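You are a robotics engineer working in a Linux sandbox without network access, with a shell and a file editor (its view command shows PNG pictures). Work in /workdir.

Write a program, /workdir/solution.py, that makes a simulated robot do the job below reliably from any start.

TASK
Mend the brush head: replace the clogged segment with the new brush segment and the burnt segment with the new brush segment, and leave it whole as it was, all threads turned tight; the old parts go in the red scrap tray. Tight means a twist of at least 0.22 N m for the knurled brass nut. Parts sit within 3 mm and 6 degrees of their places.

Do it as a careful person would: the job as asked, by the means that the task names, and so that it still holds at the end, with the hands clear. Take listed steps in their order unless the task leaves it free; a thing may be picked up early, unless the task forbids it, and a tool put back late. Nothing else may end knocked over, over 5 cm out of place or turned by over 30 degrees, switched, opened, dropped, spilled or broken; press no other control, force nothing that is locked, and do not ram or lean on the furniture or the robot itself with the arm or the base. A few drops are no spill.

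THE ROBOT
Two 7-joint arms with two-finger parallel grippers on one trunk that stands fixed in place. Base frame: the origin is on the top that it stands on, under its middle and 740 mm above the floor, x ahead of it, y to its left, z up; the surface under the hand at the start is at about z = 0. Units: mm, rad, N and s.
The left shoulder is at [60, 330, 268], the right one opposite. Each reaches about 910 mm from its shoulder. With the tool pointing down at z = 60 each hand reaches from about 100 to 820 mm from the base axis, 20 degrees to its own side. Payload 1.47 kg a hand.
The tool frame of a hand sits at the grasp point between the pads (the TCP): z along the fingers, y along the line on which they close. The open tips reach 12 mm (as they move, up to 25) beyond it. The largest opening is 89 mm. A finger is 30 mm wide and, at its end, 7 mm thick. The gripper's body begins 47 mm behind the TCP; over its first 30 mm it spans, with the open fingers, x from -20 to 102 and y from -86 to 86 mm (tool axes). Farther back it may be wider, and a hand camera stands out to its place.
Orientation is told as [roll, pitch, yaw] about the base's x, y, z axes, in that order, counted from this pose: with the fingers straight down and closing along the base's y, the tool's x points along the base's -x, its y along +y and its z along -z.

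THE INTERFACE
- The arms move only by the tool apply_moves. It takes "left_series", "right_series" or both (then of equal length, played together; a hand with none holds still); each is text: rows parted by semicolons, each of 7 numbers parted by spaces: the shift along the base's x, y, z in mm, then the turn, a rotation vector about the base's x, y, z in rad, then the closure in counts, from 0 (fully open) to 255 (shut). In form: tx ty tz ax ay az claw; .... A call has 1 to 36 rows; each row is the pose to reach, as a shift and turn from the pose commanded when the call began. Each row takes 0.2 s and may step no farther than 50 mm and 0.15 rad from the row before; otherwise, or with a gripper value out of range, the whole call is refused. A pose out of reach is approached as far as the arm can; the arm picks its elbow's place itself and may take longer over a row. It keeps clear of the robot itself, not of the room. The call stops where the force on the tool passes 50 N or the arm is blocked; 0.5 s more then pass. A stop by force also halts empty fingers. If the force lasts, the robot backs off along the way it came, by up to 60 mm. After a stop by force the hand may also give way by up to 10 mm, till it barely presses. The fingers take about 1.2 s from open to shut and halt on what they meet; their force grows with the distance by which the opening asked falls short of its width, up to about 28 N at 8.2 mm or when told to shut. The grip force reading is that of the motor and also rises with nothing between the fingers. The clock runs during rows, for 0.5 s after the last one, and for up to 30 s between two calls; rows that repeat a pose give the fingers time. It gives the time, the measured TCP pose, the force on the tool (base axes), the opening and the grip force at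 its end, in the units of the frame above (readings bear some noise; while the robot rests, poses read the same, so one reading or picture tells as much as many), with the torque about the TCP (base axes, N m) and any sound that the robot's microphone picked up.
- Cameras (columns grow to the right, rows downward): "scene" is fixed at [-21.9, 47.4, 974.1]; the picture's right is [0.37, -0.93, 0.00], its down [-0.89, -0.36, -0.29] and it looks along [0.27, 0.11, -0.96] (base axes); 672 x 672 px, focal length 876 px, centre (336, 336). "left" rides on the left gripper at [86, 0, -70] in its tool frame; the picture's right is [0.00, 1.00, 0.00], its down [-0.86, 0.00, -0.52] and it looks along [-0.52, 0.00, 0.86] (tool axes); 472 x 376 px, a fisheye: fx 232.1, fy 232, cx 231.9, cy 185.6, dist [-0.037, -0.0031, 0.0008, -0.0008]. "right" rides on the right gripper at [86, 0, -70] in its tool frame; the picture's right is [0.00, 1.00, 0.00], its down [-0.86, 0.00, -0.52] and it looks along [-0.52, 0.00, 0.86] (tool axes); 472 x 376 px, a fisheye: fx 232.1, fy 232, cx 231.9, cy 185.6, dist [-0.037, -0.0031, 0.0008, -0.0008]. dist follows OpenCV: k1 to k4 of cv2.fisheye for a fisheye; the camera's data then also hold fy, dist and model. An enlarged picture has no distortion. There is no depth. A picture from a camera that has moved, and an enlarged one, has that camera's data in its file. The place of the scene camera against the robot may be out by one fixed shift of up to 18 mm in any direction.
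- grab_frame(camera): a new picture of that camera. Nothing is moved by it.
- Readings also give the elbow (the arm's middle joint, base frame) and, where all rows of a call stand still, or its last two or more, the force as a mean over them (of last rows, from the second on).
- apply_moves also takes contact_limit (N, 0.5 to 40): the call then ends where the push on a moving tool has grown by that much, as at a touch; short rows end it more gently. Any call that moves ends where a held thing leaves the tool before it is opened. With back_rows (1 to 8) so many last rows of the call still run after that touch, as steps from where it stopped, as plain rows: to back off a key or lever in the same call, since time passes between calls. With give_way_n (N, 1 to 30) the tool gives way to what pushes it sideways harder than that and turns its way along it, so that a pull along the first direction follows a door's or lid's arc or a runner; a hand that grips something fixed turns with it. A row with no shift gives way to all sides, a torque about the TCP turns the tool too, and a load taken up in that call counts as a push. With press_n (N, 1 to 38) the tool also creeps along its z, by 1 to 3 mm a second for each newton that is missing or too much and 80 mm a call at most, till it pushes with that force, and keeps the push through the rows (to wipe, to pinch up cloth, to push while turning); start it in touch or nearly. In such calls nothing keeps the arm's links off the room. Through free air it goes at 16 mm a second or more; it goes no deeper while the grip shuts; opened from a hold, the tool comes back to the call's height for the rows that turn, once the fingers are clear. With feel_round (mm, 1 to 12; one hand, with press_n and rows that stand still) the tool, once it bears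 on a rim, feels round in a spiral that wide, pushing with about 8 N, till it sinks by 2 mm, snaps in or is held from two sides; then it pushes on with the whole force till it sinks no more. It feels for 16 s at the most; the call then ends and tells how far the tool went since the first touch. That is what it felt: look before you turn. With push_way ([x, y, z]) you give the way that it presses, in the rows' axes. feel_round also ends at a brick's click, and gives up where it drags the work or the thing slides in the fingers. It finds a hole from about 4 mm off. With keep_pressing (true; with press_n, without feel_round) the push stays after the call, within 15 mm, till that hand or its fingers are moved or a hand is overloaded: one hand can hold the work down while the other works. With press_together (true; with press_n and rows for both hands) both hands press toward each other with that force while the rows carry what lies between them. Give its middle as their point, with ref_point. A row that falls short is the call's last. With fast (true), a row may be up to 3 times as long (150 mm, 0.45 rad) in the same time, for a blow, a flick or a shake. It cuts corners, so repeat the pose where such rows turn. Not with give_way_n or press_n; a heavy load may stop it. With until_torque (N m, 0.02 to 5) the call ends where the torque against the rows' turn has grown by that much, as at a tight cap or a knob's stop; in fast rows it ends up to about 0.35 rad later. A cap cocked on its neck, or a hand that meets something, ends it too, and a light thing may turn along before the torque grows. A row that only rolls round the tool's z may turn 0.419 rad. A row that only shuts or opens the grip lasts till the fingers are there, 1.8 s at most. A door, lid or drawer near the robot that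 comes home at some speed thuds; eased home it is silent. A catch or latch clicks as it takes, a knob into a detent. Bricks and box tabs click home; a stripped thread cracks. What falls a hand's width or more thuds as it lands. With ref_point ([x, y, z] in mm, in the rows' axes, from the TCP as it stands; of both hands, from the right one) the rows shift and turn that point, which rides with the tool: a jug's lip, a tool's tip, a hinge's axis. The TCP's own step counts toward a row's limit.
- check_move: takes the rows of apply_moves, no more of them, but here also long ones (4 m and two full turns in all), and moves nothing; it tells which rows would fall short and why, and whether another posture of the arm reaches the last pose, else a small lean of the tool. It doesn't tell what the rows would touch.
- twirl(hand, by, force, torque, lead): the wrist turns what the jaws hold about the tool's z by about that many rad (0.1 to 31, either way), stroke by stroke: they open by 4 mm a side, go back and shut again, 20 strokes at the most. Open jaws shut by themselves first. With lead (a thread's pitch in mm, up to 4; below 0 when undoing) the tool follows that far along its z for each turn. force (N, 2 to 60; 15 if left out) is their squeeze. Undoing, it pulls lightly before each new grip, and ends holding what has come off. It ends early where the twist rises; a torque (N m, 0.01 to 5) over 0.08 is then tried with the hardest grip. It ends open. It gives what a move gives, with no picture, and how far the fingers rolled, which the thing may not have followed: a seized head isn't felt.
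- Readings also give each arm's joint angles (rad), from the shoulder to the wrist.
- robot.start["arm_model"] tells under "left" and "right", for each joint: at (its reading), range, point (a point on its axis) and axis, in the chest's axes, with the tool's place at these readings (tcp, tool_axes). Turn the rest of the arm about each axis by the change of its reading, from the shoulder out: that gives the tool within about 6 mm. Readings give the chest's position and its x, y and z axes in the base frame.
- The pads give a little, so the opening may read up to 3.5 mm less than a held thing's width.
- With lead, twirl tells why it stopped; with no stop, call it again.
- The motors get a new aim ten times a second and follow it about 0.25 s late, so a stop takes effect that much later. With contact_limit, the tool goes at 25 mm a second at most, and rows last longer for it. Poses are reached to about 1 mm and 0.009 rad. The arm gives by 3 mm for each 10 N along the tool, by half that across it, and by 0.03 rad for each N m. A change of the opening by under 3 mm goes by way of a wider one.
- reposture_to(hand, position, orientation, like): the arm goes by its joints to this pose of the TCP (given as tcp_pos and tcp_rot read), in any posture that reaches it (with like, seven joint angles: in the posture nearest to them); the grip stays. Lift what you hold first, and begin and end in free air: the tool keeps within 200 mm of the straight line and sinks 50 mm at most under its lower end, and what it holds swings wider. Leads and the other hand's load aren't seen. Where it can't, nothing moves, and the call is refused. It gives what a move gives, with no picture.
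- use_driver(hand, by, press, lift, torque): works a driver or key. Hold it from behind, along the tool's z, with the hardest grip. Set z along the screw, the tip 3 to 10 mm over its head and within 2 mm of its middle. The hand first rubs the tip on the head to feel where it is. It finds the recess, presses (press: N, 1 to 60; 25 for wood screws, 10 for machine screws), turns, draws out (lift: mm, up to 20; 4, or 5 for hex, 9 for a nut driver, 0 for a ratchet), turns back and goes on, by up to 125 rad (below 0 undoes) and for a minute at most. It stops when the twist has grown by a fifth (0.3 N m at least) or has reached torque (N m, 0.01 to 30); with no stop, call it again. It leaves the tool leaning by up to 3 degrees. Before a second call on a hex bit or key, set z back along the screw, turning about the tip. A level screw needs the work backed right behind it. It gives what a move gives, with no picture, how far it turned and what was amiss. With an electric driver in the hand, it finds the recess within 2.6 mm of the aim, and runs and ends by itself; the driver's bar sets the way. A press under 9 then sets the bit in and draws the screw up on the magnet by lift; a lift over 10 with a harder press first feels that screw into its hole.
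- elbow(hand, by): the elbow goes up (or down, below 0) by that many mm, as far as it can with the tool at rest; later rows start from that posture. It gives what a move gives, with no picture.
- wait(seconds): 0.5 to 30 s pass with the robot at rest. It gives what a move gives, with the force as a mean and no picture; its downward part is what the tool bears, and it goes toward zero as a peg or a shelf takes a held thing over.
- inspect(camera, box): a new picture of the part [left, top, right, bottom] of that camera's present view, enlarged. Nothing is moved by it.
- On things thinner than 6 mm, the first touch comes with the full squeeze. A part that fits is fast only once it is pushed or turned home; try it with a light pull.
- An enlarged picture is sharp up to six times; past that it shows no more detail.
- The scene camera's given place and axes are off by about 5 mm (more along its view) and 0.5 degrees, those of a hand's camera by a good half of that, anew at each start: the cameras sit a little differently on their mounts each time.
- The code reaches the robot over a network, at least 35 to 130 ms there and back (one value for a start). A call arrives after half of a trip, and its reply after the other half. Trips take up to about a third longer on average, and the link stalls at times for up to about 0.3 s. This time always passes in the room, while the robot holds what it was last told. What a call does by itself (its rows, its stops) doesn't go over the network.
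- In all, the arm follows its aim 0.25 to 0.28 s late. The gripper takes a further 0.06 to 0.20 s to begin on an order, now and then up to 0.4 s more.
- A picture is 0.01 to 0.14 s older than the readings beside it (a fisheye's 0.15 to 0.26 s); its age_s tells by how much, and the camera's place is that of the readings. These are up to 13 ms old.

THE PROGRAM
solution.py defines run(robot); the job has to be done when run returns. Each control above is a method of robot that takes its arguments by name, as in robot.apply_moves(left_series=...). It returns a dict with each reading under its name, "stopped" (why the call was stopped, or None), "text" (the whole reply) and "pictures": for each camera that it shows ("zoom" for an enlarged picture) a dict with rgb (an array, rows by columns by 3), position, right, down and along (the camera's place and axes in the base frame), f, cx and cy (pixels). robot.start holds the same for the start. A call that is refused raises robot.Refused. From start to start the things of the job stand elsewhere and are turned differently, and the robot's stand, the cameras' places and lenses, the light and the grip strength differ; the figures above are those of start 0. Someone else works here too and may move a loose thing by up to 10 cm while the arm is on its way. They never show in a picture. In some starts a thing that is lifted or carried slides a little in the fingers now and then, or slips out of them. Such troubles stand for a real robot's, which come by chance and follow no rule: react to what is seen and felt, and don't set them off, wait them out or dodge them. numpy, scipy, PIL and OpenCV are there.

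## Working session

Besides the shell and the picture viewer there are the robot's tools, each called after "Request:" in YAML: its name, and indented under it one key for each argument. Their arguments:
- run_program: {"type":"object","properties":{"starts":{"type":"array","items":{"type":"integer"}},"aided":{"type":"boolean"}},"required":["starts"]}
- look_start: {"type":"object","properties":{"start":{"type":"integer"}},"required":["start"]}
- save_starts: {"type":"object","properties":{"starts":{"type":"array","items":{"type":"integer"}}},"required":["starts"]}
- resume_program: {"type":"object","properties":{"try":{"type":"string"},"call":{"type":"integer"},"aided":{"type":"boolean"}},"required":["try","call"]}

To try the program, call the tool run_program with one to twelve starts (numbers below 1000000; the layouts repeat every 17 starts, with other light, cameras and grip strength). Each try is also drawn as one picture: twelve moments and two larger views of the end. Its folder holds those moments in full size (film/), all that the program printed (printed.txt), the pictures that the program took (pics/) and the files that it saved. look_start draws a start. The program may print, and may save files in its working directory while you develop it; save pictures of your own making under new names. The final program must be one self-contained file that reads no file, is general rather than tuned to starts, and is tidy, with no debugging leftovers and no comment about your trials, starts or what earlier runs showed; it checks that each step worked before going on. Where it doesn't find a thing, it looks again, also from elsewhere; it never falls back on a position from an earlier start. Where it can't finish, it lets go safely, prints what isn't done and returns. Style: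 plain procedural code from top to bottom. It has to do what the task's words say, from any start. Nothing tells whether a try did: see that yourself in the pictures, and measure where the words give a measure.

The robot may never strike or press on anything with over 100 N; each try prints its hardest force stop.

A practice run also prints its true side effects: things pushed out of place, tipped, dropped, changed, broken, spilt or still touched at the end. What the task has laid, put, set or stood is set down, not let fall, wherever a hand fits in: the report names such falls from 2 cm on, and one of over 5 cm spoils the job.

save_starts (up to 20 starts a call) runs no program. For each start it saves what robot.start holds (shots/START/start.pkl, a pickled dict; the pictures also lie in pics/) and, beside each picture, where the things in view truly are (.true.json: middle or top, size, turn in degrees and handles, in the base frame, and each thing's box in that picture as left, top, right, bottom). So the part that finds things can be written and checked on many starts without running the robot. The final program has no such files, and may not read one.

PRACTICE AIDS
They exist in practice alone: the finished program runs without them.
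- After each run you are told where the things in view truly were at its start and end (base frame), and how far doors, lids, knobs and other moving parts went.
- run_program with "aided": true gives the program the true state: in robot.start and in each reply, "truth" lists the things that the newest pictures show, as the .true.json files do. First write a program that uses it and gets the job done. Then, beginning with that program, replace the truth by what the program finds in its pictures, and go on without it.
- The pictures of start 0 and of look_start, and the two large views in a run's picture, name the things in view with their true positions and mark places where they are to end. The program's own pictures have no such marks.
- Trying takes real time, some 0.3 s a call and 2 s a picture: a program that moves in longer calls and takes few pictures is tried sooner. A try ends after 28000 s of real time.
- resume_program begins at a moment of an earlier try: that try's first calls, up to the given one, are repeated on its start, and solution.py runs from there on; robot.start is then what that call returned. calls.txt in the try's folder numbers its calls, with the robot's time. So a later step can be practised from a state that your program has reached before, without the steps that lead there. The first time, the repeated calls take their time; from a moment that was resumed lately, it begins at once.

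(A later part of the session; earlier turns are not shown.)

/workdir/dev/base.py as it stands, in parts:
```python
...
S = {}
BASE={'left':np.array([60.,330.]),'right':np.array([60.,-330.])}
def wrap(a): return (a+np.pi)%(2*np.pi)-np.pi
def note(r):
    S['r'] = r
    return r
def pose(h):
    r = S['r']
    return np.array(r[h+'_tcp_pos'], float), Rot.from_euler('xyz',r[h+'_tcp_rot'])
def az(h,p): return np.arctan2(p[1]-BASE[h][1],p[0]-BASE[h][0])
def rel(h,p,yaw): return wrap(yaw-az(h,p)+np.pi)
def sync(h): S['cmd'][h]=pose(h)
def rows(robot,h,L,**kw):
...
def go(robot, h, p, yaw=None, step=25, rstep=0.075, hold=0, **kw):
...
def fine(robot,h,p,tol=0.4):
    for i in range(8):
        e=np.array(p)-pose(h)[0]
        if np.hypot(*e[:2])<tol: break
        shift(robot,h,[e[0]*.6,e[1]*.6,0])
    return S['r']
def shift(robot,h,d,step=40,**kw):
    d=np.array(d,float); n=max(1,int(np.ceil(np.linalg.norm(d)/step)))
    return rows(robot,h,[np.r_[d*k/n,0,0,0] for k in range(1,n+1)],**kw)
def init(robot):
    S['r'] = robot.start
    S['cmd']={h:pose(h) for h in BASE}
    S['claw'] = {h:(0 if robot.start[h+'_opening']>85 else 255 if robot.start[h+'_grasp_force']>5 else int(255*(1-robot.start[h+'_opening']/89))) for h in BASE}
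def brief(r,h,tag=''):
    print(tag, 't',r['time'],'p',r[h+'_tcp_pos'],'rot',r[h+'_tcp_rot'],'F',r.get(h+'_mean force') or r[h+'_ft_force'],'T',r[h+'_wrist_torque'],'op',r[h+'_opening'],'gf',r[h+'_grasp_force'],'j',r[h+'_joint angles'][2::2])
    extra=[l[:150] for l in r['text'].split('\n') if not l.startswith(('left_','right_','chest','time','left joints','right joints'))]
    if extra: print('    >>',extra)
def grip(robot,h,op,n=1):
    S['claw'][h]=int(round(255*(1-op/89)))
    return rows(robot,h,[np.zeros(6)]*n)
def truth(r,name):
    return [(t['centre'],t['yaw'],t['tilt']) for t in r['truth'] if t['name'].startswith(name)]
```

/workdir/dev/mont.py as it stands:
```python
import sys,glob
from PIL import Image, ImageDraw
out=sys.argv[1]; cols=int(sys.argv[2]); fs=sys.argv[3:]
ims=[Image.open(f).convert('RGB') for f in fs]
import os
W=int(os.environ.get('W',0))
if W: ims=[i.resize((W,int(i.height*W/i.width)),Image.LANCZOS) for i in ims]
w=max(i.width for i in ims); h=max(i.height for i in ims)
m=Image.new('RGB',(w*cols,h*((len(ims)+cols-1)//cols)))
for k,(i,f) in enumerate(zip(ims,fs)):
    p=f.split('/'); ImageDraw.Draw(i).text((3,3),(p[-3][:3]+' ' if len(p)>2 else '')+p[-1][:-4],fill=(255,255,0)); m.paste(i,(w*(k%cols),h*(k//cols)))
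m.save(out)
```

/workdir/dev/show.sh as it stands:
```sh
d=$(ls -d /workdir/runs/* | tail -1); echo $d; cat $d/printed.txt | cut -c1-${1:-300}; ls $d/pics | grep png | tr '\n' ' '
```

View /workdir/pics/a.png

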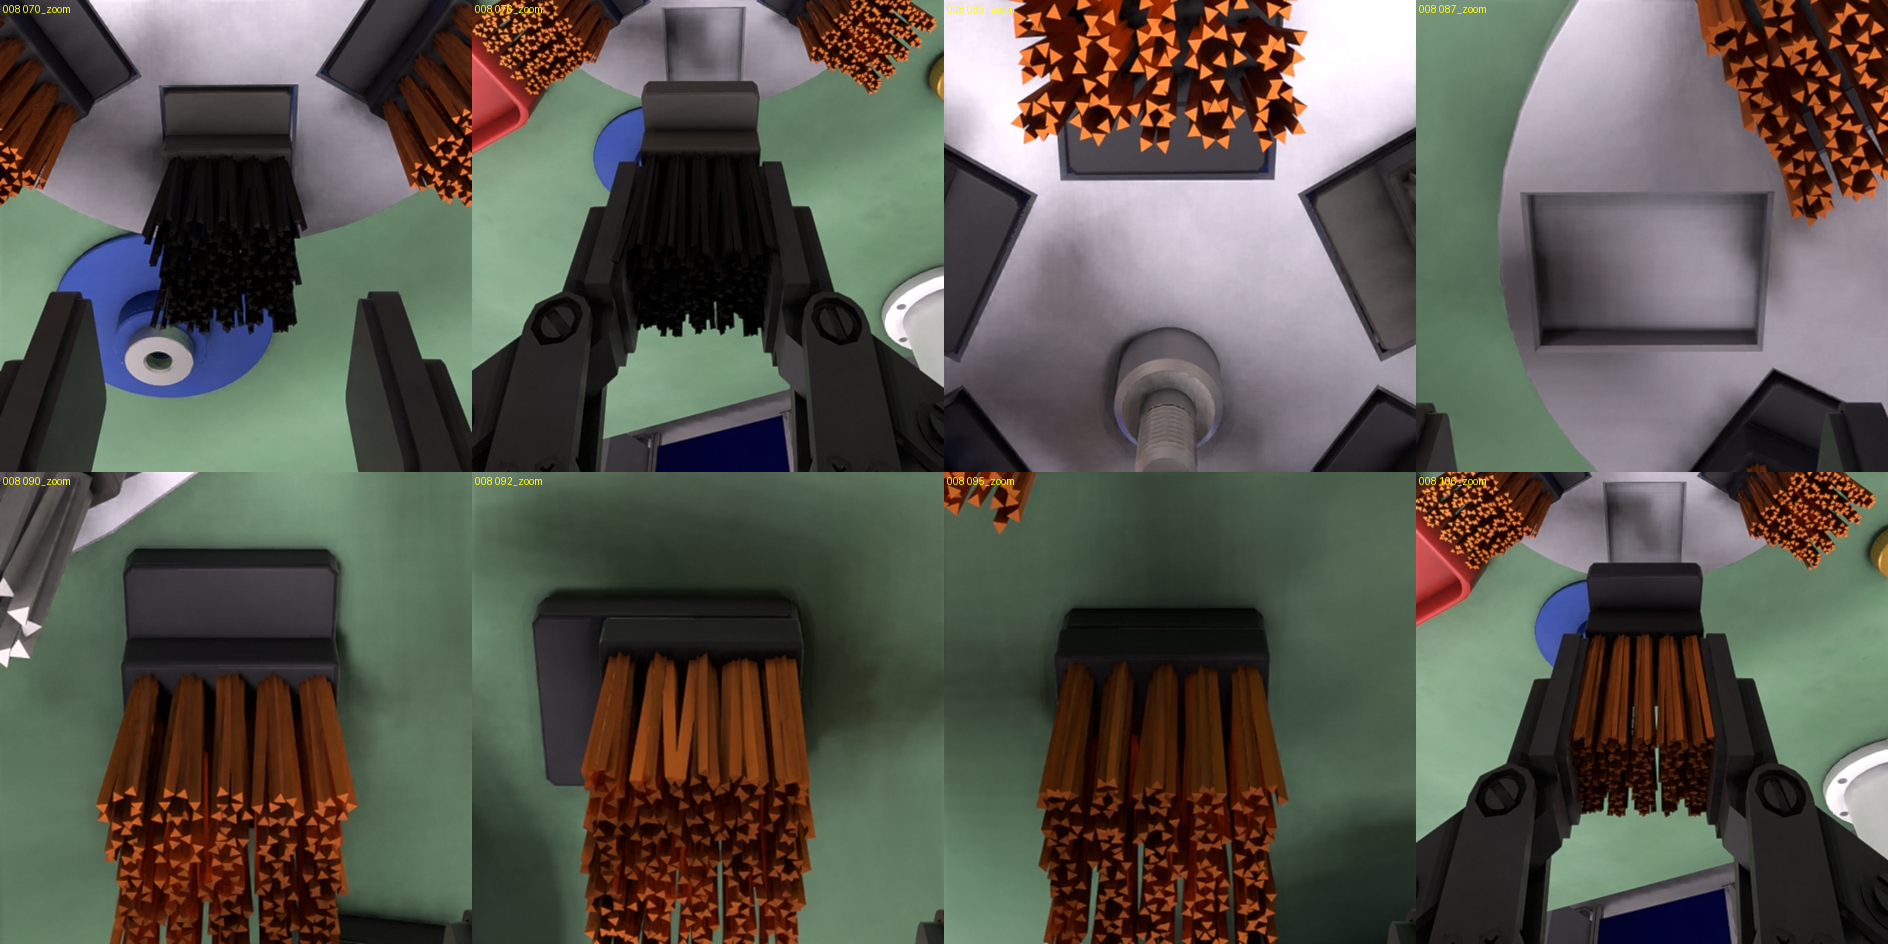

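```bash
cd /workdir; tail -1 runs/008_start6/calls.txt; cat dev/base.py > solution.py; cat >> solution.py <<'E'
def run(robot):
    init(robot)
    h='left'
    C=np.array([364.3,60.2,0]); Z=np.array([0,0,1.])
    r=grip(robot,h,50)
    r=go(robot,h,S['cmd'][h][0]+80*Z)
    y=1.6
    r=go(robot,h,[351,230,160],y)
    r=go(robot,h,[351,230,80],y)
    r=robot.inspect(camera='left',box=[132,100,332,300]); print(truth(r,'clamp'),truth(r,'steel'),truth(r,'knu'))
    W=np.array(truth(r,'steel')[0][0])*[1,1,0]; D=np.array(truth(r,'clamp')[0][0])*[1,1,0]
    r=grip(robot,h,56)
    r=go(robot,h,D+32*Z,y); r=fine(robot,h,D+32*Z); brief(r,h)
    r=grip(robot,h,0,3); brief(r,h)
    r=go(robot,h,D+150*Z,y)
    r=go(robot,h,C+150*Z,y)
    r=robot.inspect(camera='left',box=[132,110,332,310]); print(truth(r,'clamp'),truth(r,'steel'),truth(r,'knu'))
    r=go(robot,h,C+126*Z,y); r=fine(robot,h,C); brief(r,h)
    r=go(robot,h,C+78*Z,y,contact_limit=4,step=2); brief(r,h)
    r=grip(robot,h,56)
    r=go(robot,h,C+150*Z,y)
    r=robot.inspect(camera='left',box=[182,130,282,230]); print(truth(r,'clamp'),truth(r,'steel'),truth(r,'knu'))
    r=go(robot,h,[191,112,150],y)
    r=go(robot,h,[191,112,80],y)
    r=robot.inspect(camera='left',box=[182,130,282,230]); print(truth(r,'knu'))
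    N=np.array(truth(r,'knu')[0][0])*[1,1,0]
    r=go(robot,h,N+27*Z,y); r=fine(robot,h,N); brief(r,h)
    r=grip(robot,h,0,3); brief(r,h)
    r=go(robot,h,N+150*Z,y)
    r=go(robot,h,C+150*Z,y)
    r=robot.inspect(camera='left',box=[172,170,292,290]); print(truth(r,'knu'))
    r=go(robot,h,C+124*Z,y); r=fine(robot,h,C); brief(r,h)
    r=go(robot,h,C+105*Z,y,contact_limit=4,step=1.5); brief(r,h)
    r=robot.grab_frame(camera='left'); print(truth(r,'knu'))
    for i in range(3):
        r=note(robot.twirl(hand=h,by=(6.283,25,25)[i],force=15,lead=1.5,torque=0.35)); brief(r,h); sync(h)
        print(truth(robot.grab_frame(camera='left'),'knurl'))
        if r['stopped']: break
E
```

```text
94 351.3 s inspect
```

Request:
resume_program:
  try: "008_start6"
  call: 93
  aided: true

```text
start 6: the program ran to its end; ended at 581 s after 44 calls; force stops 0; side effects: none; picture: runs/009_start6/film.png
truly, at the start (base frame, mm): brush segment middle [274.0, -38.0, 26.0], turned -159.0 degrees; brush segment middle [380.0, 2.0, 72.0], turned -75.0 degrees; brush segment middle [422.0, 45.0, 72.0], turned -15.0 degrees; brush segment middle [406.0, 103.0, 72.0], turned 45.0 degrees; brush segment middle [216.0, -95.0, 26.0], turned 103.0 degrees; brush segment middle [306.0, 76.0, 72.0], turned 165.0 degrees; clamp disc middle [364.0, 60.0, 63.0], turned -135.0 degrees; steel washer middle [364.0, 60.0, 76.0], turned -135.0 degrees; knurled brass nut middle [364.0, 60.0, 88.0], turned -135.0 degrees; clogged segment middle [322.0, 18.0, 72.0], turned -135.0 degrees; burnt segment middle [349.0, 118.0, 72.0], turned 105.0 degrees; red scrap tray top [534.0, 202.0, 4.0], turned -135.0 degrees; leaflet middle [534.0, -127.0, 133.0], turned -135.0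 degrees; scrap tray middle [534.0, 202.0, 18.0], turned -135.0 degrees
truly, at the end (base frame, mm): brush segment middle [348.0, 118.0, 72.0], turned 105.0 degrees; brush segment middle [380.0, 3.0, 72.0], turned -75.0 degrees; brush segment middle [422.0, 45.0, 72.0], turned -14.0 degrees; brush segment middle [406.0, 102.0, 72.0], turned 46.0 degrees; brush segment middle [216.0, -95.0, 26.0], turned 103.0 degrees; brush segment middle [306.0, 75.0, 72.0], turned 166.0 degrees; clamp disc middle [364.0, 60.0, 63.0], turned -130.0 degrees; steel washer middle [364.0, 61.0, 76.0], turned -130.0 degrees; knurled brass nut middle [364.0, 60.0, 88.0], turned -167.0 degrees; clogged segment middle [322.0, 18.0, 72.0], turned -134.0 degrees; burnt segment middle [529.0, 224.0, 30.0], turned 57.0 degrees; scrap tray middle [534.0, 202.0, 18.0], turned -135.0 degrees; leaflet middle [534.0, -127.0, 133.0], turned -135.0 degrees; thread paste tin middle [223.0, -463.0, 35.0], turned -140.0 degrees
0], -134.0, 0)] [([191.0, 112.0, 8.0], -102.0, 0)]
 t 364.4 p [350.6, 230.0, 32.8] rot [-0.003, 0.002, 1.597] F [0.7, 0.7, 4.0] T [-0.37, 0.04, 0.02] op 56.2 gf 0.2 j [-0.127, -0.026, -1.196]
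 t 366.2 p [351.1, 229.8, 32.6] rot [0.0, 0.003, 1.594] F [-0.56, 1.05, 3.07] T [-0.4, -0.1, -0.06] op 38.5 gf 27.6 j [-0.127, -0.023, -1.203]
[([363.0, 62.0, 127.0], -134.0, 1)] [([363.0, 62.0, 140.0], -134.0, 1)] [([191.0, 112.0, 8.0], -102.0, 0)]
 t 376.5 p [364.4, 60.1, 125.9] rot [0.0, -0.009, 1.596] F [-0.8, -0.7, -2.1] T [0.02, -0.02, 0.0] op 38.5 gf 28.0 j [0.138, 0.002, -0.82]
 t 381.5 p [363.9, 60.5, 86.8] rot [-0.002, -0.003, 1.597] F [1.8, -2.1, -1.1] T [-0.09, -0.04, 0.0] op 38.5 gf 27.7 j [0.141, -0.014, -0.808]
    >> ["stopped in row 22 (left hand): the force on the tool changed by as much as was asked; the commanded pose now lies on the row's line, as far along as t"]
[([364.0, 60.0, 63.0], -134.0, 0)] [([364.0, 61.0, 76.0], -134.0, 0)] [([191.0, 112.0, 8.0], -102.0, 0)]
[([191.0, 112.0, 8.0], -102.0, 0)]
 t 391.9 p [191.0, 112.2, 28.6] rot [-0.002, -0.003, 1.597] F [-0.4, 0.4, 0.1] T [0.02, -0.01, 0.0] op 55.0 gf 0.1 j [0.344, 0.216, -0.656]
 t 393.9 p [190.9, 111.9, 27.8] rot [-0.002, -0.003, 1.597] F [0.01, 0.02, 0.21] T [-0.02, -0.01, 0.01] op 33.0 gf 27.6 j [0.346, 0.216, -0.654]
[([364.0, 61.0, 130.0], -103.0, 0)]
 t 401.3 p [364.0, 60.2, 125.5] rot [-0.002, -0.003, 1.597] F [-0.3, -0.4, -0.7] T [-0.03, 0.0, 0.0] op 33.0 gf 28.5 j [0.148, 0.005, -0.822]
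 t 403.4 p [364.2, 60.2, 117.2] rot [-0.004, -0.003, 1.599] F [-0.2, -0.3, 0.3] T [0.02, -0.05, 0.05] op 33.0 gf 28.5 j [0.148, 0.002, -0.817]
    >> ["stopped in row 8 (left hand): the force on the tool changed by as much as was asked; the commanded pose now lies on the row's line, as far along as th"]
[([364.0, 60.0, 97.0], -103.0, 0)]
 t 432.6 p [363.9, 60.5, 115.4] rot [-0.01, -0.005, 1.597] F [0.26, -0.01, -0.18] T [0.0, 0.0, -0.02] op 50.3 gf 0.1 j [0.237, -0.003, -0.812]
    >> ['fingers rolled: 6.283', 'strokes: 4']
[([364.0, 60.0, 95.0], -103.0, 0)]
 t 498.7 p [364.2, 60.3, 111.8] rot [-0.007, -0.007, -0.32] F [0.18, 0.03, -0.01] T [0.03, -0.02, 0.0] op 50.3 gf 0.0 j [0.279, 0.021, -2.752]
    >> ['fingers rolled: 17.628', 'strokes: 7']
[([364.0, 60.0, 91.0], -33.0, 0)]
 t 581.3 p [364.4, 60.4, 107.9] rot [0.0, 0.002, 0.841] F [0.13, 0.3, 0.23] T [-0.03, 0.0, -0.01] op 49.9 gf 0.0 j [0.326, 0.012, -1.585]
    >> ['fingers rolled: 15.167', 'strokes: 8']
[([364.0, 60.0, 88.0], -167.0, 0)]
```

```bash
cd /workdir; bash dev/show.sh 200 | head -14
```

```text
/workdir/runs/009_start6
[([351.0, 230.0, 9.0], -134.0, 0)] [([350.0, 230.0, 22.0], -134.0, 0)] [([191.0, 112.0, 8.0], -102.0, 0)]
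 t 364.4 p [350.6, 230.0, 32.8] rot [-0.003, 0.002, 1.597] F [0.7, 0.7, 4.0] T [-0.37, 0.04, 0.02] op 56.2 gf 0.2 j [-0.127, -0.026, -1.196]
 t 366.2 p [351.1, 229.8, 32.6] rot [0.0, 0.003, 1.594] F [-0.56, 1.05, 3.07] T [-0.4, -0.1, -0.06] op 38.5 gf 27.6 j [-0.127, -0.023, -1.203]
[([363.0, 62.0, 127.0], -134.0, 1)] [([363.0, 62.0, 140.0], -134.0, 1)] [([191.0, 112.0, 8.0], -102.0, 0)]
 t 376.5 p [364.4, 60.1, 125.9] rot [0.0, -0.009, 1.596] F [-0.8, -0.7, -2.1] T [0.02, -0.02, 0.0] op 38.5 gf 28.0 j [0.138, 0.002, -0.82]
 t 381.5 p [363.9, 60.5, 86.8] rot [-0.002, -0.003, 1.597] F [1.8, -2.1, -1.1] T [-0.09, -0.04, 0.0] op 38.5 gf 27.7 j [0.141, -0.014, -0.808]
    >> ["stopped in row 22 (left hand): the force on the tool changed by as much as was asked; the commanded pose now lies on the row's line, as far along as t"]
[([364.0, 60.0, 63.0], -134.0, 0)] [([364.0, 61.0, 76.0], -134.0, 0)] [([191.0, 112.0, 8.0], -102.0, 0)]
[([191.0, 112.0, 8.0], -102.0, 0)]
 t 391.9 p [191.0, 112.2, 28.6] rot [-0.002, -0.003, 1.597] F [-0.4, 0.4, 0.1] T [0.02, -0.01, 0.0] op 55.0 gf 0.1 j [0.344, 0.216, -0.656]
 t 393.9 p [190.9, 111.9, 27.8] rot [-0.002, -0.003, 1.597] F [0.01, 0.02, 0.21] T [-0.02, -0.01, 0.01] op 33.0 gf 27.6 j [0.346, 0.216, -0.654]
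[([364.0, 61.0, 130.0], -103.0, 0)]
 t 401.3 p [364.0, 60.2, 125.5] rot [-0.002, -0.003, 1.597] F [-0.3, -0.4, -0.7] T [-0.03, 0.0, 0.0] op 33.0 gf 28.5 j [0.148, 0.005, -0.822]
```

```bash
cd /workdir; tail -1 runs/009_start6/calls.txt; cat dev/base.py > solution.py; cat >> solution.py <<'E'
def turn(robot,h,a,n,dz=0,**kw):
    return rows(robot,h,[np.r_[0,0,dz*k/n,0,0,a*k/n] for k in range(1,n+1)],**kw)
def run(robot):
    init(robot)
    h='left'
    C=np.array([364.3,60.2,0]); Z=np.array([0,0,1.])
    r=note(robot.twirl(hand=h,by=6,force=15,lead=1.5,torque=0.35)); brief(r,h); sync(h)
    print(truth(robot.grab_frame(camera='left'),'knurl'))
    S['claw'][h]=110
    r=go(robot,h,C+107*Z,0.5); r=fine(robot,h,C)
    r=grip(robot,h,0,3); brief(r,h)
    r=turn(robot,h,-0.3,30,until_torque=0.33); brief(r,h)
    r=note(robot.wait(seconds=0.5)); brief(r,h)
    print(truth(robot.grab_frame(camera='left'),'knurl'))
    sync(h)
    r=grip(robot,h,50,1)
    r=go(robot,h,C+107*Z,0.5); r=fine(robot,h,C)
    r=grip(robot,h,0,3); brief(r,h)
    for i in range(6):
        r=turn(robot,h,0.03,3); r=note(robot.wait(seconds=0.5)); print(r[h+'_tcp_rot'][2],r[h+'_wrist_torque'])
    # own strokes
    z=107
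    for s in range(8):
        r=grip(robot,h,44,1)
        r=go(robot,h,C+z*Z,-0.73-np.pi-2.6,rstep=0.075); r=fine(robot,h,C)
        r=grip(robot,h,0,2)
        if s<7:
            r=turn(robot,h,2.6,10,1.5*2.6/6.283,until_torque=0.2); r=turn(robot,h,2.6,10,1.5*2.6/6.283,until_torque=0.2); brief(r,h); z+=1.5*5.2/6.283
        else:
            for i in range(10):
                r=turn(robot,h,0.4,4,1.5*.4/6.283,until_torque=0.2); print(r[h+'_tcp_pos'],r[h+'_tcp_rot'][2],r[h+'_ft_force'],r[h+'_wrist_torque'],r['stopped'])
        if s>5: print(truth(robot.grab_frame(camera='left'),'knurl'))
    r=shift(robot,h,[0,0,6],step=1,contact_limit=6); brief(r,h)
    print(truth(robot.grab_frame(camera='left'),'knurl'))
E
```

```text
137 581.4 s grab_frame
```

Request:
resume_program:
  try: "009_start6"
  call: 136
  aided: true

```text
start 6: the program ran to its end; ended at 592 s after 131 calls; force stops 0; side effects: none; picture: runs/010_start6/film.png
truly, at the start (base frame, mm): brush segment middle [274.0, -38.0, 26.0], turned -159.0 degrees; brush segment middle [380.0, 2.0, 72.0], turned -75.0 degrees; brush segment middle [422.0, 45.0, 72.0], turned -15.0 degrees; brush segment middle [406.0, 103.0, 72.0], turned 45.0 degrees; brush segment middle [216.0, -95.0, 26.0], turned 103.0 degrees; brush segment middle [306.0, 76.0, 72.0], turned 165.0 degrees; clamp disc middle [364.0, 60.0, 63.0], turned -135.0 degrees; steel washer middle [364.0, 60.0, 76.0], turned -135.0 degrees; knurled brass nut middle [364.0, 60.0, 88.0], turned -135.0 degrees; clogged segment middle [322.0, 18.0, 72.0], turned -135.0 degrees; burnt segment middle [349.0, 118.0, 72.0], turned 105.0 degrees; red scrap tray top [534.0, 202.0, 4.0], turned -135.0 degrees; leaflet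 middle [534.0, -127.0, 133.0], turned -135.0 degrees; scrap tray middle [534.0, 202.0, 18.0], turned -135.0 degrees
truly, at the end (base frame, mm): brush segment middle [348.0, 118.0, 72.0], turned 105.0 degrees; brush segment middle [380.0, 2.0, 72.0], turned -75.0 degrees; brush segment middle [422.0, 45.0, 72.0], turned -15.0 degrees; brush segment middle [406.0, 103.0, 72.0], turned 45.0 degrees; brush segment middle [216.0, -95.0, 26.0], turned 103.0 degrees; brush segment middle [306.0, 75.0, 72.0], turned 165.0 degrees; clamp disc middle [364.0, 60.0, 63.0], turned -134.0 degrees; steel washer middle [364.0, 61.0, 76.0], turned -134.0 degrees; knurled brass nut middle [195.0, 114.0, 8.0], turned -103.0 degrees; clogged segment middle [322.0, 17.0, 72.0], turned -135.0 degrees; burnt segment middle [529.0, 224.0, 30.0], turned 57.0 degrees; red scrap tray top [534.0, 202.0, 4.0], turned -135.0 degrees; leaflet middle [534.0, -127.0, 133.0], turned -135.0 degrees; scrap tray middle [534.0, 202.0, 18.0], turned -135.0 degrees; thread paste tin middle [223.0, -463.0, 35.0], turned -140.0 degrees
9, 107.1] rot [0.007, 0.004, 0.105] F [-0.6, -1.1, 0.6] T [0.01, 0.05, 0.15] op 9.8 gf 28.2 j [0.162, 0.0, -2.309]
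    >> ['stopped in row 2 (left hand): the torque grew by the amount asked; the commanded pose is now the measured one']
 t 478.0 p [363.9, 60.1, 108.5] rot [0.002, -0.002, 0.037] F [0.6, -1.6, 1.2] T [0.08, 0.04, 0.1] op 9.1 gf 27.8 j [0.173, 0.002, -2.377]
    >> ['stopped in row 2 (left hand): the torque grew by the amount asked; the commanded pose is now the measured one']
 t 485.1 p [363.8, 60.0, 109.1] rot [-0.002, 0.0, 0.117] F [0.1, 0.9, -0.3] T [-0.2, -0.02, 0.01] op 9.4 gf 27.9 j [0.183, 0.009, -2.306]
    >> ['stopped in row 2 (left hand): the torque grew by the amount asked; the commanded pose is now the measured one']
 t 498.9 p [363.4, 59.7, 109.7] rot [0.007, -0.009, 0.098] F [0.5, -0.6, 0.5] T [-0.03, 0.05, 0.16] op 9.4 gf 28.2 j [0.197, -0.01, -2.306]
    >> ['stopped in row 2 (left hand): the torque grew by the amount asked; the commanded pose is now the measured one']
 t 512.3 p [363.8, 60.2, 111.4] rot [0.002, 0.0, 0.049] F [-0.1, 1.0, -0.7] T [0.07, 0.02, 0.06] op 9.0 gf 27.8 j [0.201, 0.007, -2.372]
    >> ['stopped in row 2 (left hand): the torque grew by the amount asked; the commanded pose is now the measured one']
 t 527.5 p [363.7, 60.5, 116.2] rot [0.009, -0.007, 2.648] F [0.2, -0.3, -0.3] T [-0.01, -0.02, -0.02] op 0.1 gf 21.0 j [0.264, 0.028, 0.206]
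 t 552.4 p [363.8, 59.3, 115.9] rot [0.003, -0.002, -1.272] F [-0.4, 0.1, 0.7] T [0.0, -0.02, -0.02] op 0.1 gf 22.9 j [0.342, 0.016, 2.585]
[([195.0, 114.0, 8.0], -103.0, 0)]
[364.2, 60.4, 115.0] 0.211 [0.1, 0.8, -0.6] [-0.05, -0.04, 0.01] None
[363.1, 61.1, 115.9] 0.612 [1.0, 0.0, -0.6] [0.01, 0.0, 0.0] None
[363.4, 60.7, 115.6] 1.009 [0.1, -0.6, -0.4] [-0.03, 0.01, -0.03] None
[363.8, 60.4, 115.7] 1.41 [-0.4, -0.7, -0.6] [-0.01, 0.02, 0.0] None
[364.0, 60.7, 116.5] 1.815 [0.2, -0.1, 0.4] [0.0, 0.01, 0.02] None
[363.6, 60.6, 115.4] 2.213 [-0.5, 0.1, 1.6] [-0.04, 0.02, -0.01] None
[364.2, 59.8, 115.3] 2.611 [-0.2, -0.8, -0.3] [-0.04, 0.0, -0.01] None
[363.9, 60.2, 115.6] 3.011 [-0.3, -0.4, 0.0] [-0.03, 0.02, -0.02] None
[363.7, 59.9, 116.6] -2.873 [-0.5, -0.6, -0.4] [-0.02, -0.01, -0.01] None
[364.1, 61.0, 116.3] -2.473 [-1.0, 0.0, -0.3] [0.02, 0.02, 0.01] None
[([195.0, 114.0, 8.0], -103.0, 0)]
 t 591.9 p [363.5, 59.9, 123.2] rot [0.002, -0.003, -2.475] F [1.0, 1.2, 0.2] T [-0.01, -0.02, -0.02] op 0.0 gf 22.1 j [0.344, 0.033, 1.368]
[([195.0, 114.0, 8.0], -103.0, 0)]
```

```bash
cd /workdir; bash dev/show.sh 200 | head -24
```

```text
/workdir/runs/010_start6
 t 412.0 p [362.8, 60.6, 114.4] rot [-0.003, 0.0, 1.597] F [0.01, -0.11, 0.3] T [-0.05, 0.02, 0.03] op 0.0 gf 22.9 j [0.15, 0.005, -0.82]
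    >> ['fingers rolled: 0.0', 'strokes: 0', 'stopped: the jaws are shut, and hold nothing']
[([195.0, 114.0, 8.0], -103.0, 0)]
 t 418.3 p [364.5, 60.3, 106.2] rot [-0.002, 0.0, 0.497] F [-0.33, 0.44, 0.12] T [-0.01, -0.02, 0.0] op 9.3 gf 27.8 j [0.14, 0.005, -1.922]
 t 426.9 p [364.5, 60.2, 106.2] rot [-0.003, -0.005, 0.208] F [1.9, -0.9, -2.5] T [0.0, -0.03, 0.22] op 9.5 gf 28.3 j [0.141, 0.0, -2.21]
 t 427.9 p [364.5, 60.2, 106.2] rot [-0.003, -0.005, 0.206] F [1.09, -1.24, -2.95] T [0.01, -0.02, 0.17] op 9.5 gf 27.6 j [0.141, 0.0, -2.21]
[([195.0, 114.0, 8.0], -103.0, 0)]
 t 441.3 p [364.3, 60.1, 107.5] rot [0.007, 0.003, 0.496] F [0.53, -0.18, 0.07] T [0.04, 0.04, 0.0] op 9.2 gf 27.8 j [0.147, 0.005, -1.925]
0.515 [-0.09, 0.03, -0.16]
0.545 [-0.08, 0.05, -0.26]
0.574 [-0.02, 0.05, -0.32]
0.604 [-0.03, -0.02, -0.29]
0.63 [-0.08, 0.09, -0.27]
0.665 [-0.08, 0.0, -0.24]
 t 464.4 p [363.8, 59.9, 107.1] rot [0.007, 0.004, 0.105] F [-0.6, -1.1, 0.6] T [0.01, 0.05, 0.15] op 9.8 gf 28.2 j [0.162, 0.0, -2.309]
    >> ['stopped in row 2 (left hand): the torque grew by the amount asked; the commanded pose is now the measured one']
 t 478.0 p [363.9, 60.1, 108.5] rot [0.002, -0.002, 0.037] F [0.6, -1.6, 1.2] T [0.08, 0.04, 0.1] op 9.1 gf 27.8 j [0.173, 0.002, -2.377]
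    >> ['stopped in row 2 (left hand): the torque grew by the amount asked; the commanded pose is now the measured one']
 t 485.1 p [363.8, 60.0, 109.1] rot [-0.002, 0.0, 0.117] F [0.1, 0.9, -0.3] T [-0.2, -0.02, 0.01] op 9.4 gf 27.9 j [0.183, 0.009, -2.306]
    >> ['stopped in row 2 (left hand): the torque grew by the amount asked; the commanded pose is now the measured one']
 t 498.9 p [363.4, 59.7, 109.7] rot [0.007, -0.009, 0.098] F [0.5, -0.6, 0.5] T [-0.03, 0.05, 0.16] op 9.4 gf 28.2 j [0.197, -0.01, -2.306]
    >> ['stopped in row 2 (left hand): the torque grew by the amount asked; the commanded pose is now the measured one']
 t 512.3 p [363.8, 60.2, 111.4] rot [0.002, 0.0, 0.049] F [-0.1, 1.0, -0.7] T [0.07, 0.02, 0.06] op 9.0 gf 27.8 j [0.201, 0.007, -2.372]
```

```bash
cd /workdir
cat > dev/lay.py <<'E'
import json,pickle,numpy as np
def things(s):
    T={}
    for c in ['scene','left','right']:
        for t in json.load(open(f'/workdir/shots/{s}/pics/000_{c}.true.json'))['things']:
            T[(t['name'],tuple(t.get('centre',t.get('top'))))]=t
    return list(T.values())
if __name__=='__main__':
  for s in range(17):
    T=things(s); n=[t for t in T if 'nut' in t['name']][0]; a=np.radians(n['yaw']); C=np.array(n['centre'][:2])
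    M=np.array([[np.cos(a),np.sin(a)],[-np.sin(a),np.cos(a)]])
    f=lambda p:np.round(M@(np.array(p[:2])-C)).astype(int).tolist()
    o=[f"{t['name'][:4]}{f(t['centre'])}@{(t['yaw']-n['yaw']+180)%360-180:.0f}" for t in sorted(T,key=lambda t:t['name']) if 'centre' in t and (t['name'][:4] in('leaf','scra') or t['name'][:4]=='brus' and t['centre'][2]<40)]
    print(s,*o,'L',f([60,330]),'R',f([60,-330]),'O',f([0,0]))
E
python3 dev/lay.py
cat dev/base.py > solution.py; cat >> solution.py <<'E'
def chk(robot,h,p,yaw):
    p0,q0=S['cmd'][h]; y0=q0.as_euler('xyz')[2]
    j7=S['r'][h+'_joint angles'][6]*(1 if h=='left' else -1)
    r0=j7+wrap(rel(h,p0,y0)-j7); p=np.array(p,float)
    dy=rel(h,p,yaw)-r0+wrap(az(h,p)-az(h,p0))
    up=np.r_[p[:2],170]
    L=[np.r_[(up-p0)*k/4,Rot.from_euler('z',dy*k/4).as_rotvec()] for k in (1,2,3,4)]; L.append(np.r_[p-p0,L[-1][3:]])
    r=robot.check_move(**{h+'_series':';'.join(' '.join('%.3f'%x for x in l)+' 110' for l in L)})
    print(h,p,round(np.degrees(yaw)),round(rel(h,p,yaw),1),r['text'][:230].replace('\n',' | '))
    return r
def run(robot):
    init(robot)
    for h in BASE:
        p=pose(h)[0]; a=az(h,p)
        r=go(robot,h,np.r_[BASE[h]+200*np.array([np.cos(a),np.sin(a)]),560],0); brief(r,h); print(r[h+'_joint angles'],r[h+'_elbow'])
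    robot.grab_frame(camera='scene'); robot.grab_frame(camera='left'); robot.grab_frame(camera='right')
    for y in (-51,129,39,-141): r=chk(robot,'right',[146,239,42],np.radians(y))
    print(r)
    for y in (98,-82): chk(robot,'right',[121,205,42],np.radians(y))
    for y in (150,-30): chk(robot,'right',[208,283,88],np.radians(y))
    for y in (150,-30): chk(robot,'left',[208,283,88],np.radians(y))
    for y in (98,-82): chk(robot,'left',[121,205,42],np.radians(y))
    for y in (-51,129): chk(robot,'left',[146,239,42],np.radians(y))
    for y in (171,-9): chk(robot,'left',[150,121,42],np.radians(y))
    for y in (0,90,180,-90): chk(robot,'left',[265,250,107],np.radians(y))
    for y in (0,90,180,-90): chk(robot,'right',[265,250,200],np.radians(y))
E
```

```text
0 brus[6, -123]@39 brus[134, 35]@124 leaf[61, 233]@1 scra[-163, 18]@-17 L [-80, -205] R [580, -205] O [250, -265]
1 brus[254, 12]@-106 brus[190, -164]@-170 leaf[35, 243]@-1 scra[-154, 6]@110 L [124, -406] R [591, 61] O [400, -215]
2 brus[287, 163]@5 brus[240, 44]@8 leaf[-67, 217]@0 scra[-140, -24]@86 L [124, -406] R [591, 61] O [400, -215]
3 brus[151, -66]@-112 brus[149, 60]@138 leaf[0, 249]@0 scra[-152, 34]@-109 L [-80, -205] R [580, -205] O [250, -265]
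4 brus[40, -146]@107 brus[257, 100]@177 leaf[1, 220]@4 scra[-220, 19]@0 L [74, -407] R [541, 60] O [350, -216]
5 brus[143, 72]@137 brus[337, 45]@123 leaf[88, 231]@3 L [124, -406] R [591, 61] O [400, -215]
6 brus[133, 6]@-24 brus[214, 5]@-122 leaf[12, 252]@0 scra[-221, 20]@0 L [24, -406] R [491, 61] O [300, -215]
7 brus[-96, 89]@118 brus[187, -23]@26 leaf[-3, 243]@2 scra[-221, 20]@0 L [24, -406] R [491, 61] O [300, -215]
8 brus[-1, -168]@174 brus[125, -57]@50 leaf[-37, 245]@3 scra[-221, 20]@0 L [-76, -406] R [390, 61] O [199, -215]
9 brus[-33, -158]@-60 brus[100, -85]@-147 leaf[43, 231]@-6 scra[-220, 21]@0 L [-541, 111] R [-74, -356] O [-350, -165]
10 brus[264, -48]@-27 brus[167, -177]@75 leaf[-12, 231]@-6 scra[-220, 21]@0 L [124, -406] R [591, 61] O [400, -215]
11 brus[145, -57]@27 brus[301, 85]@28 leaf[-70, 227]@4 scra[-155, -26]@-61 L [124, -406] R [591, 61] O [400, -215]
12 brus[-110, -89]@177 brus[143, -61]@-134 leaf[66, 234]@1 scra[-220, 21]@0 L [-541, 111] R [-74, -356] O [-350, -165]
13 brus[-4, -141]@-27 brus[192, 26]@-155 leaf[0, 247]@0 scra[-157, -10]@-75 L [74, -407] R [541, 60] O [350, -216]
14 brus[127, -2]@115 brus[170, 72]@-100 leaf[5, 232]@1 scra[-220, 20]@0 L [-80, -205] R [580, -205] O [250, -265]
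15 brus[51, -143]@-172 brus[130, -110]@-99 leaf[-49, 245]@-2 scra[-220, 20]@0 L [-80, -205] R [580, -205] O [250, -265]
16 brus[163, 66]@138 brus[325, 29]@-55 leaf[53, 234]@0 scra[-220, 21]@0 L [124, -406] R [591, 61] O [400, -215]
```

Request:
run_program:
  starts: [0]
  aided: true

```text
start 0: the program ran to its end; ended at 10 s after 29 calls; force stops 0; side effects: none; picture: runs/011_start0/film.png
truly, at the start (base frame, mm): brush segment middle [142.0, 244.0, 26.0], turned -51.0 degrees; brush segment middle [317.0, 220.0, 72.0], turned -30.0 degrees; brush segment middle [317.0, 280.0, 72.0], turned 30.0 degrees; brush segment middle [265.0, 310.0, 72.0], turned 90.0 degrees; brush segment middle [300.0, 116.0, 26.0], turned 34.0 degrees; brush segment middle [213.0, 220.0, 72.0], turned -150.0 degrees; clamp disc middle [265.0, 250.0, 63.0], turned -90.0 degrees; steel washer middle [265.0, 250.0, 76.0], turned -90.0 degrees; knurled brass nut middle [265.0, 250.0, 88.0], turned -90.0 degrees; clogged segment middle [265.0, 190.0, 72.0], turned -90.0 degrees; burnt segment middle [213.0, 280.0, 72.0], turned 150.0 degrees; red scrap tray top [283.0, 413.0, 4.0], turned -107.0 degrees; leaflet middle [498.0, 189.0, 133.0], turned -89.0 degrees; thread paste tin middle [535.0, -220.0, 35.0], turned -95.0 degrees; scrap tray middle [283.0, 413.0, 18.0], turned -107.0 degrees
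truly, at the end (base frame, mm): brush segment middle [142.0, 244.0, 26.0], turned -51.0 degrees; brush segment middle [317.0, 220.0, 72.0], turned -30.0 degrees; brush segment middle [317.0, 280.0, 72.0], turned 30.0 degrees; brush segment middle [265.0, 310.0, 72.0], turned 90.0 degrees; brush segment middle [300.0, 116.0, 26.0], turned 34.0 degrees; brush segment middle [213.0, 220.0, 72.0], turned -150.0 degrees; clamp disc middle [265.0, 250.0, 63.0], turned -90.0 degrees; knurled brass nut middle [265.0, 250.0, 88.0], turned -90.0 degrees; clogged segment middle [265.0, 190.0, 72.0], turned -90.0 degrees; burnt segment middle [213.0, 280.0, 72.0], turned 150.0 degrees; red scrap tray top [283.0, 413.0, 4.0], turned -107.0 degrees
no clear posture reaches the last pose from here; it does with the tool turned by [-0.07, 0.244, 0.0] rad about the 
left [121. 205.  42.] 98 -0.3 left hand would fall short: row 3, 4, 5 (row 3: the arm would meet the robot's body; short by 55.0 mm and 2.496 rad; another posture of the arm reaches the last pose)
left [121. 205.  42.] -82 2.8 left hand would fall short: row 4, 5 (row 4: the arm would meet the robot's body; short by 100.0 mm and 0.332 rad; no clear posture reaches the last pose from here; it does with the tool turned by [-0.07, 0.524, 0.0] rad about the
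left [146. 239.  42.] -51 3.1 left hand would fall short: row 4, 5 (row 4: the arm would meet the robot's body; short by 92.0 mm and 0.175 rad; no clear posture reaches the last pose from here; it does with the tool turned by [0.401, 0.332, 0.0] rad about the 
left [146. 239.  42.] 129 -0.1 left hand would fall short: row 4, 5 (row 4: the arm would meet the robot's body; short by 97.0 mm and 4.73 rad; another posture of the arm reaches the last pose)
left [150. 121.  42.] 171 1.0 left hand would fall short: row 4, 5 (row 4: the arm would meet the robot's body; short by 75.0 mm and 3.368 rad; another posture of the arm reaches the last pose)
left [150. 121.  42.] -9 -2.1 left hand would fall short: row 4, 5 (row 4: joint 1, 2 at its end (1 is at the shoulder); short by 118.0 mm and 1.571 rad; another posture of the arm reaches the last pose)
left [265. 250. 107.] 0 -2.8 left hand would fall short: row 3, 4, 5 (row 3: the arm would meet the robot's body; short by 23.0 mm and 1.047 rad; another posture of the arm reaches the last pose)
left [265. 250. 107.] 90 -1.2 left hand would fall short: row 3, 4, 5 (row 3: the arm would meet the robot's body; short by 23.0 mm and 1.134 rad; another posture of the arm reaches the last pose)
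left [265. 250. 107.] 180 0.4 every row is in reach
left [265. 250. 107.] -90 1.9 every row is in reach
right [265. 250. 200.] 0 1.9 right hand would fall short: row 4, 5 (row 4: the arm would meet the other arm; short by 59.0 mm and 0.0 rad; no clear posture reaches the last pose from here; it does with the tool turned by [0.0, 0.262, 0.0] rad about the base a
right [265. 250. 200.] 90 -2.8 right hand would fall short: row 3, 4, 5 (row 3: joint 1, 7 at its end (1 is at the shoulder); short by 30.0 mm and 0.977 rad; another posture of the arm reaches the last pose)
right [265. 250. 200.] 180 -1.2 every row is in reach
right [265. 250. 200.] -90 0.3 every row is in reach
```

```bash
cd /workdir; bash dev/show.sh 330 | head -16; P=$(ls -d runs/* | tail -1)/pics; python3 dev/mont.py pics/a.png 3 $(ls $P/*.png | tail -3)
```

```text
/workdir/runs/011_start0
 t 3.0 p [250.3, 390.5, 560.5] rot [0.0, 0.0, 0.0] F [-0.1, 0.5, -0.7] T [0.02, 0.03, -0.01] op 88.9 gf 0.1 j [0.25, 0.176, 2.506]
[-0.951, -0.599, 0.25, 1.494, 0.176, 2.222, 2.506] [-0.0, 220.1, 538.6]
 t 8.0 p [221.4, -211.0, 559.1] rot [0.0, 0.0, 0.0] F [0.1, 0.2, -0.4] T [0.01, 0.02, 0.02] op 88.6 gf 0.0 j [0.131, 0.087, -2.665]
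[0.314, -0.567, 0.131, 1.508, 0.087, 2.194, -2.665] [-50.8, -359.8, 543.2]
right [146. 239.  42.] -51 0.8 right hand would fall short: row 3, 4, 5 (row 3: the arm would meet the other arm; short by 27.0 mm and 0.035 rad; no clear posture reaches the last pose from here; it does with the tool turned by [0.401, 0.332, 0.0] rad about the
right [146. 239.  42.] 129 -2.3 right hand would fall short: row 4, 5 (row 4: the arm would meet the other arm; short by 146.0 mm and 5.131 rad; no clear posture reaches the last pose from here; it does with the tool turned by [0.209, 0.157, 0.0] rad about the b
right [146. 239.  42.] 39 2.4 right hand would fall short: row 3, 4, 5 (row 3: the arm would meet the other arm; short by 6.0 mm and 0.0 rad; no clear posture reaches the last pose from here)
right [146. 239.  42.] -141 -0.7 right hand would fall short: row 4, 5 (row 4: the arm would meet the robot's body; short by 128.0 mm and 0.524 rad; no clear posture reaches the last pose from here)
{'stopped': None, 'text': "right hand would fall short: row 4, 5 (row 4: the arm would meet the robot's body; short by 128.0 mm and 0.524 rad; no clear posture reaches the last pose from here)", 'right hand would fall short': "row 4, 5 (row 4: the arm would meet the robot's body; short by 128.0 mm and 0.524 rad; no clear posture
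right [121. 205.  42.] 98 -2.9 right hand would fall short: row 3, 4, 5 (row 3: joint 1, 7 at its end (1 is at the shoulder); short by 24.0 mm and 0.838 rad; no clear posture reaches the last pose from here; it does with the tool turned by [0.157, 0.209, 0.0] r
right [121. 205.  42.] -82 0.3 right hand would fall short: row 3, 4, 5 (row 3: the arm would meet the other arm; short by 21.0 mm and 0.052 rad; no clear posture reaches the last pose from here; it does with the tool turned by [-0.07, 0.524, 0.0] rad about the
right [208. 283.  88.] 150 -1.9 right hand would fall short: row 4, 5 (row 4: the arm would meet the other arm; short by 152.0 mm and 5.201 rad; no clear posture reaches the last pose from here; it does with the tool turned by [-0.07, 0.244, 0.0] rad about the b
right [208. 283.  88.] -30 1.3 right hand would fall short: row 3, 4, 5 (row 3: the arm would meet the other arm; short by 21.0 mm and 0.017 rad; no clear posture reaches the last pose from here; it does with the tool turned by [-0.07, 0.244, 0.0] rad about the
left [208. 283.  88.] 150 -0.2 left hand would fall short: row 4, 5 (row 4: the arm would meet the robot's body; short by 55.0 mm and 2.915 rad; another posture of the arm reaches the last pose)
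left [208. 283.  88.] -30 2.9 left hand would fall short: row 4, 5 (row 4: the arm would meet the robot's body; short by 68.0 mm and 0.087 rad; no clear posture reaches the last pose from here; it does with the tool turned by [-0.07, 0.244, 0.0] rad about the 
```

View /workdir/pics/a.png

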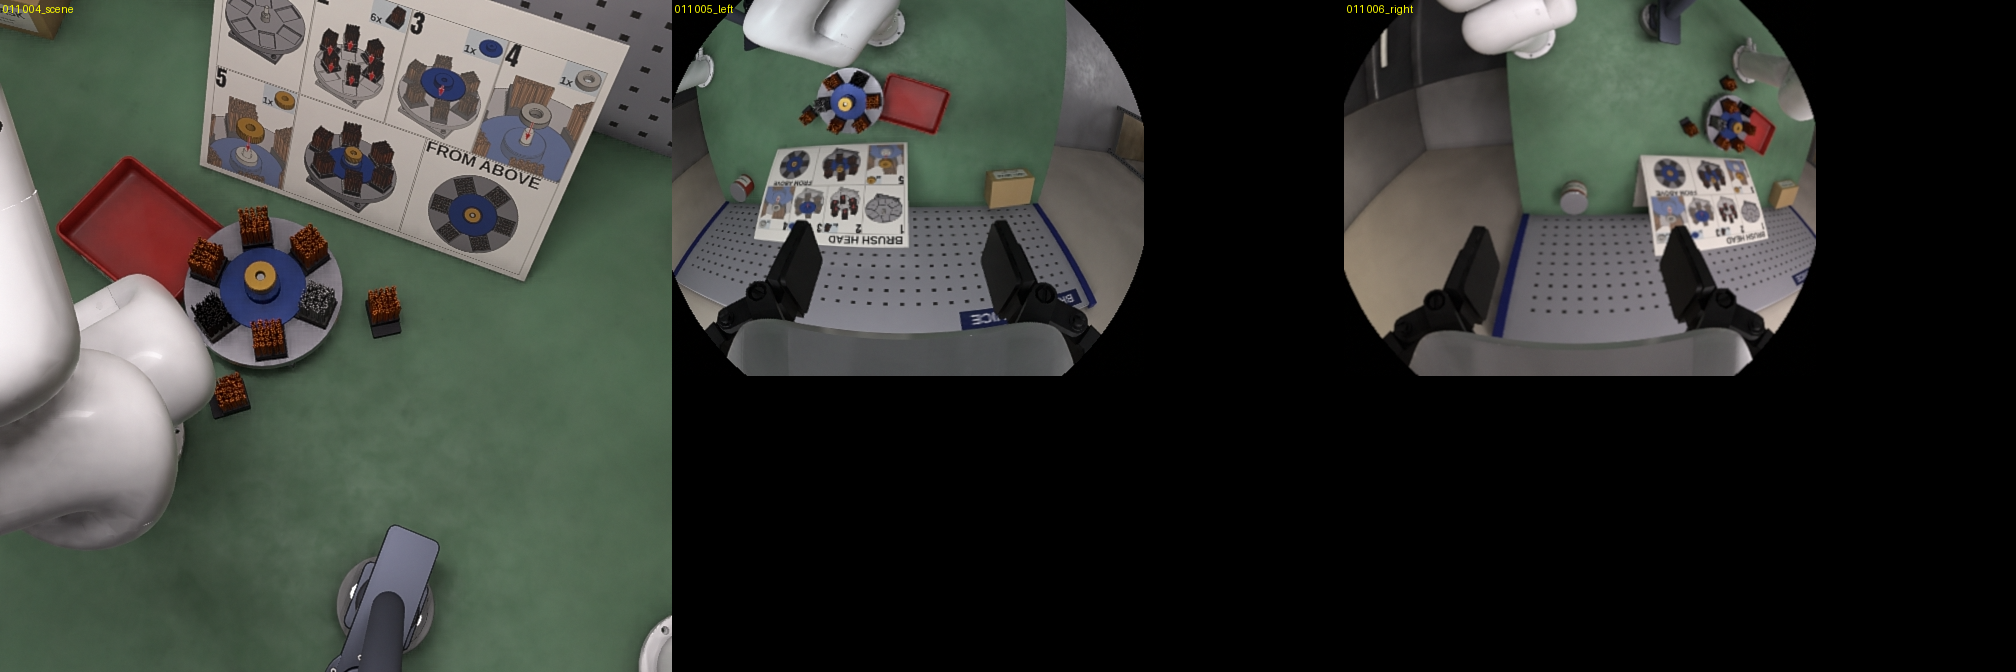

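```bash
cd /workdir; cat >> dev/base.py <<'E'
def chk(robot,h,p,yaw,top=170):
    p0,q0=S['cmd'][h]; y0=q0.as_euler('xyz')[2]
    j7=S['r'][h+'_joint angles'][6]*(1 if h=='left' else -1)
    r0=j7+wrap(rel(h,p0,y0)-j7); p=np.array(p,float)
    dy=rel(h,p,yaw)-r0+wrap(az(h,p)-az(h,p0))
    up=np.r_[p[:2],top]
    L=[np.r_[(up-p0)*k/4,0,0,dy*k/4] for k in (1,2,3,4)]; L.append(np.r_[p-p0,L[-1][3:]])
    r=robot.check_move(**{h+'_series':';'.join(' '.join('%.3f'%x for x in l)+' 110' for l in L)})
    print(h,p,round(np.degrees(yaw)),round(rel(h,p,yaw),1),r['text'][:130].replace('\n',' | ').replace(h+' hand would fall short: ',''))
    return r
def post(robot,h,a,rad,z,rl):
    sg=1 if h=='left' else -1
    like=[-sg*a,-0.3,0,2.0,0,1.5,sg*rl]
    r=note(robot.reposture_to(hand=h,position=np.r_[BASE[h]+rad*np.array([np.cos(a),np.sin(a)]),z].tolist(),orientation=[0,0,float(wrap(rl+a-np.pi))],like=like)); sync(h)
    print(h,r['time'],r[h+'_tcp_pos'],r[h+'_joint angles'],r[h+'_elbow'],r['stopped'])
E
cat dev/base.py > solution.py; cat >> solution.py <<'E'
def run(robot):
    init(robot)
    for h in BASE:
        p=pose(h)[0]; a=az(h,p)
        r=go(robot,h,np.r_[BASE[h]+280*np.array([np.cos(a),np.sin(a)]),450],0)
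    post(robot,'left',0.3,280,450,0)
    for y in (0,90,180,-90): chk(robot,'left',[283,413,46],np.radians(y))
    for y in (180,-90): chk(robot,'left',[245,380,46],np.radians(y))
    for y in (90,-90): chk(robot,'left',[265,184,88],np.radians(y))
    for y in (90,180): chk(robot,'left',[300,116,42],np.radians(y))
    post(robot,'left',1.5,280,450,0)
    post(robot,'left',2.77,280,450,0)
    post(robot,'right',1.2,400,350,0)
    robot.grab_frame(camera='scene')
    for y in (-51,129,39,-141): r=chk(robot,'right',[146,239,42],np.radians(y))
    for y in (98,-82,8,-172): chk(robot,'right',[121,205,42],np.radians(y))
    for y in (150,-30): chk(robot,'right',[208,283,88],np.radians(y))
    for y in (171,-9): chk(robot,'right',[150,121,42],np.radians(y))
    for y in (0,120,180,-90): chk(robot,'right',[265,250,107],np.radians(y),200)
    post(robot,'left',2.77+.27,280,450,0)
    for y in (-51,129): r=chk(robot,'right',[146,239,42],np.radians(y))
    post(robot,'left',2.3,280,450,0)
    for y in (-51,129): r=chk(robot,'right',[146,239,42],np.radians(y))
E
```

```text
(no output)
```

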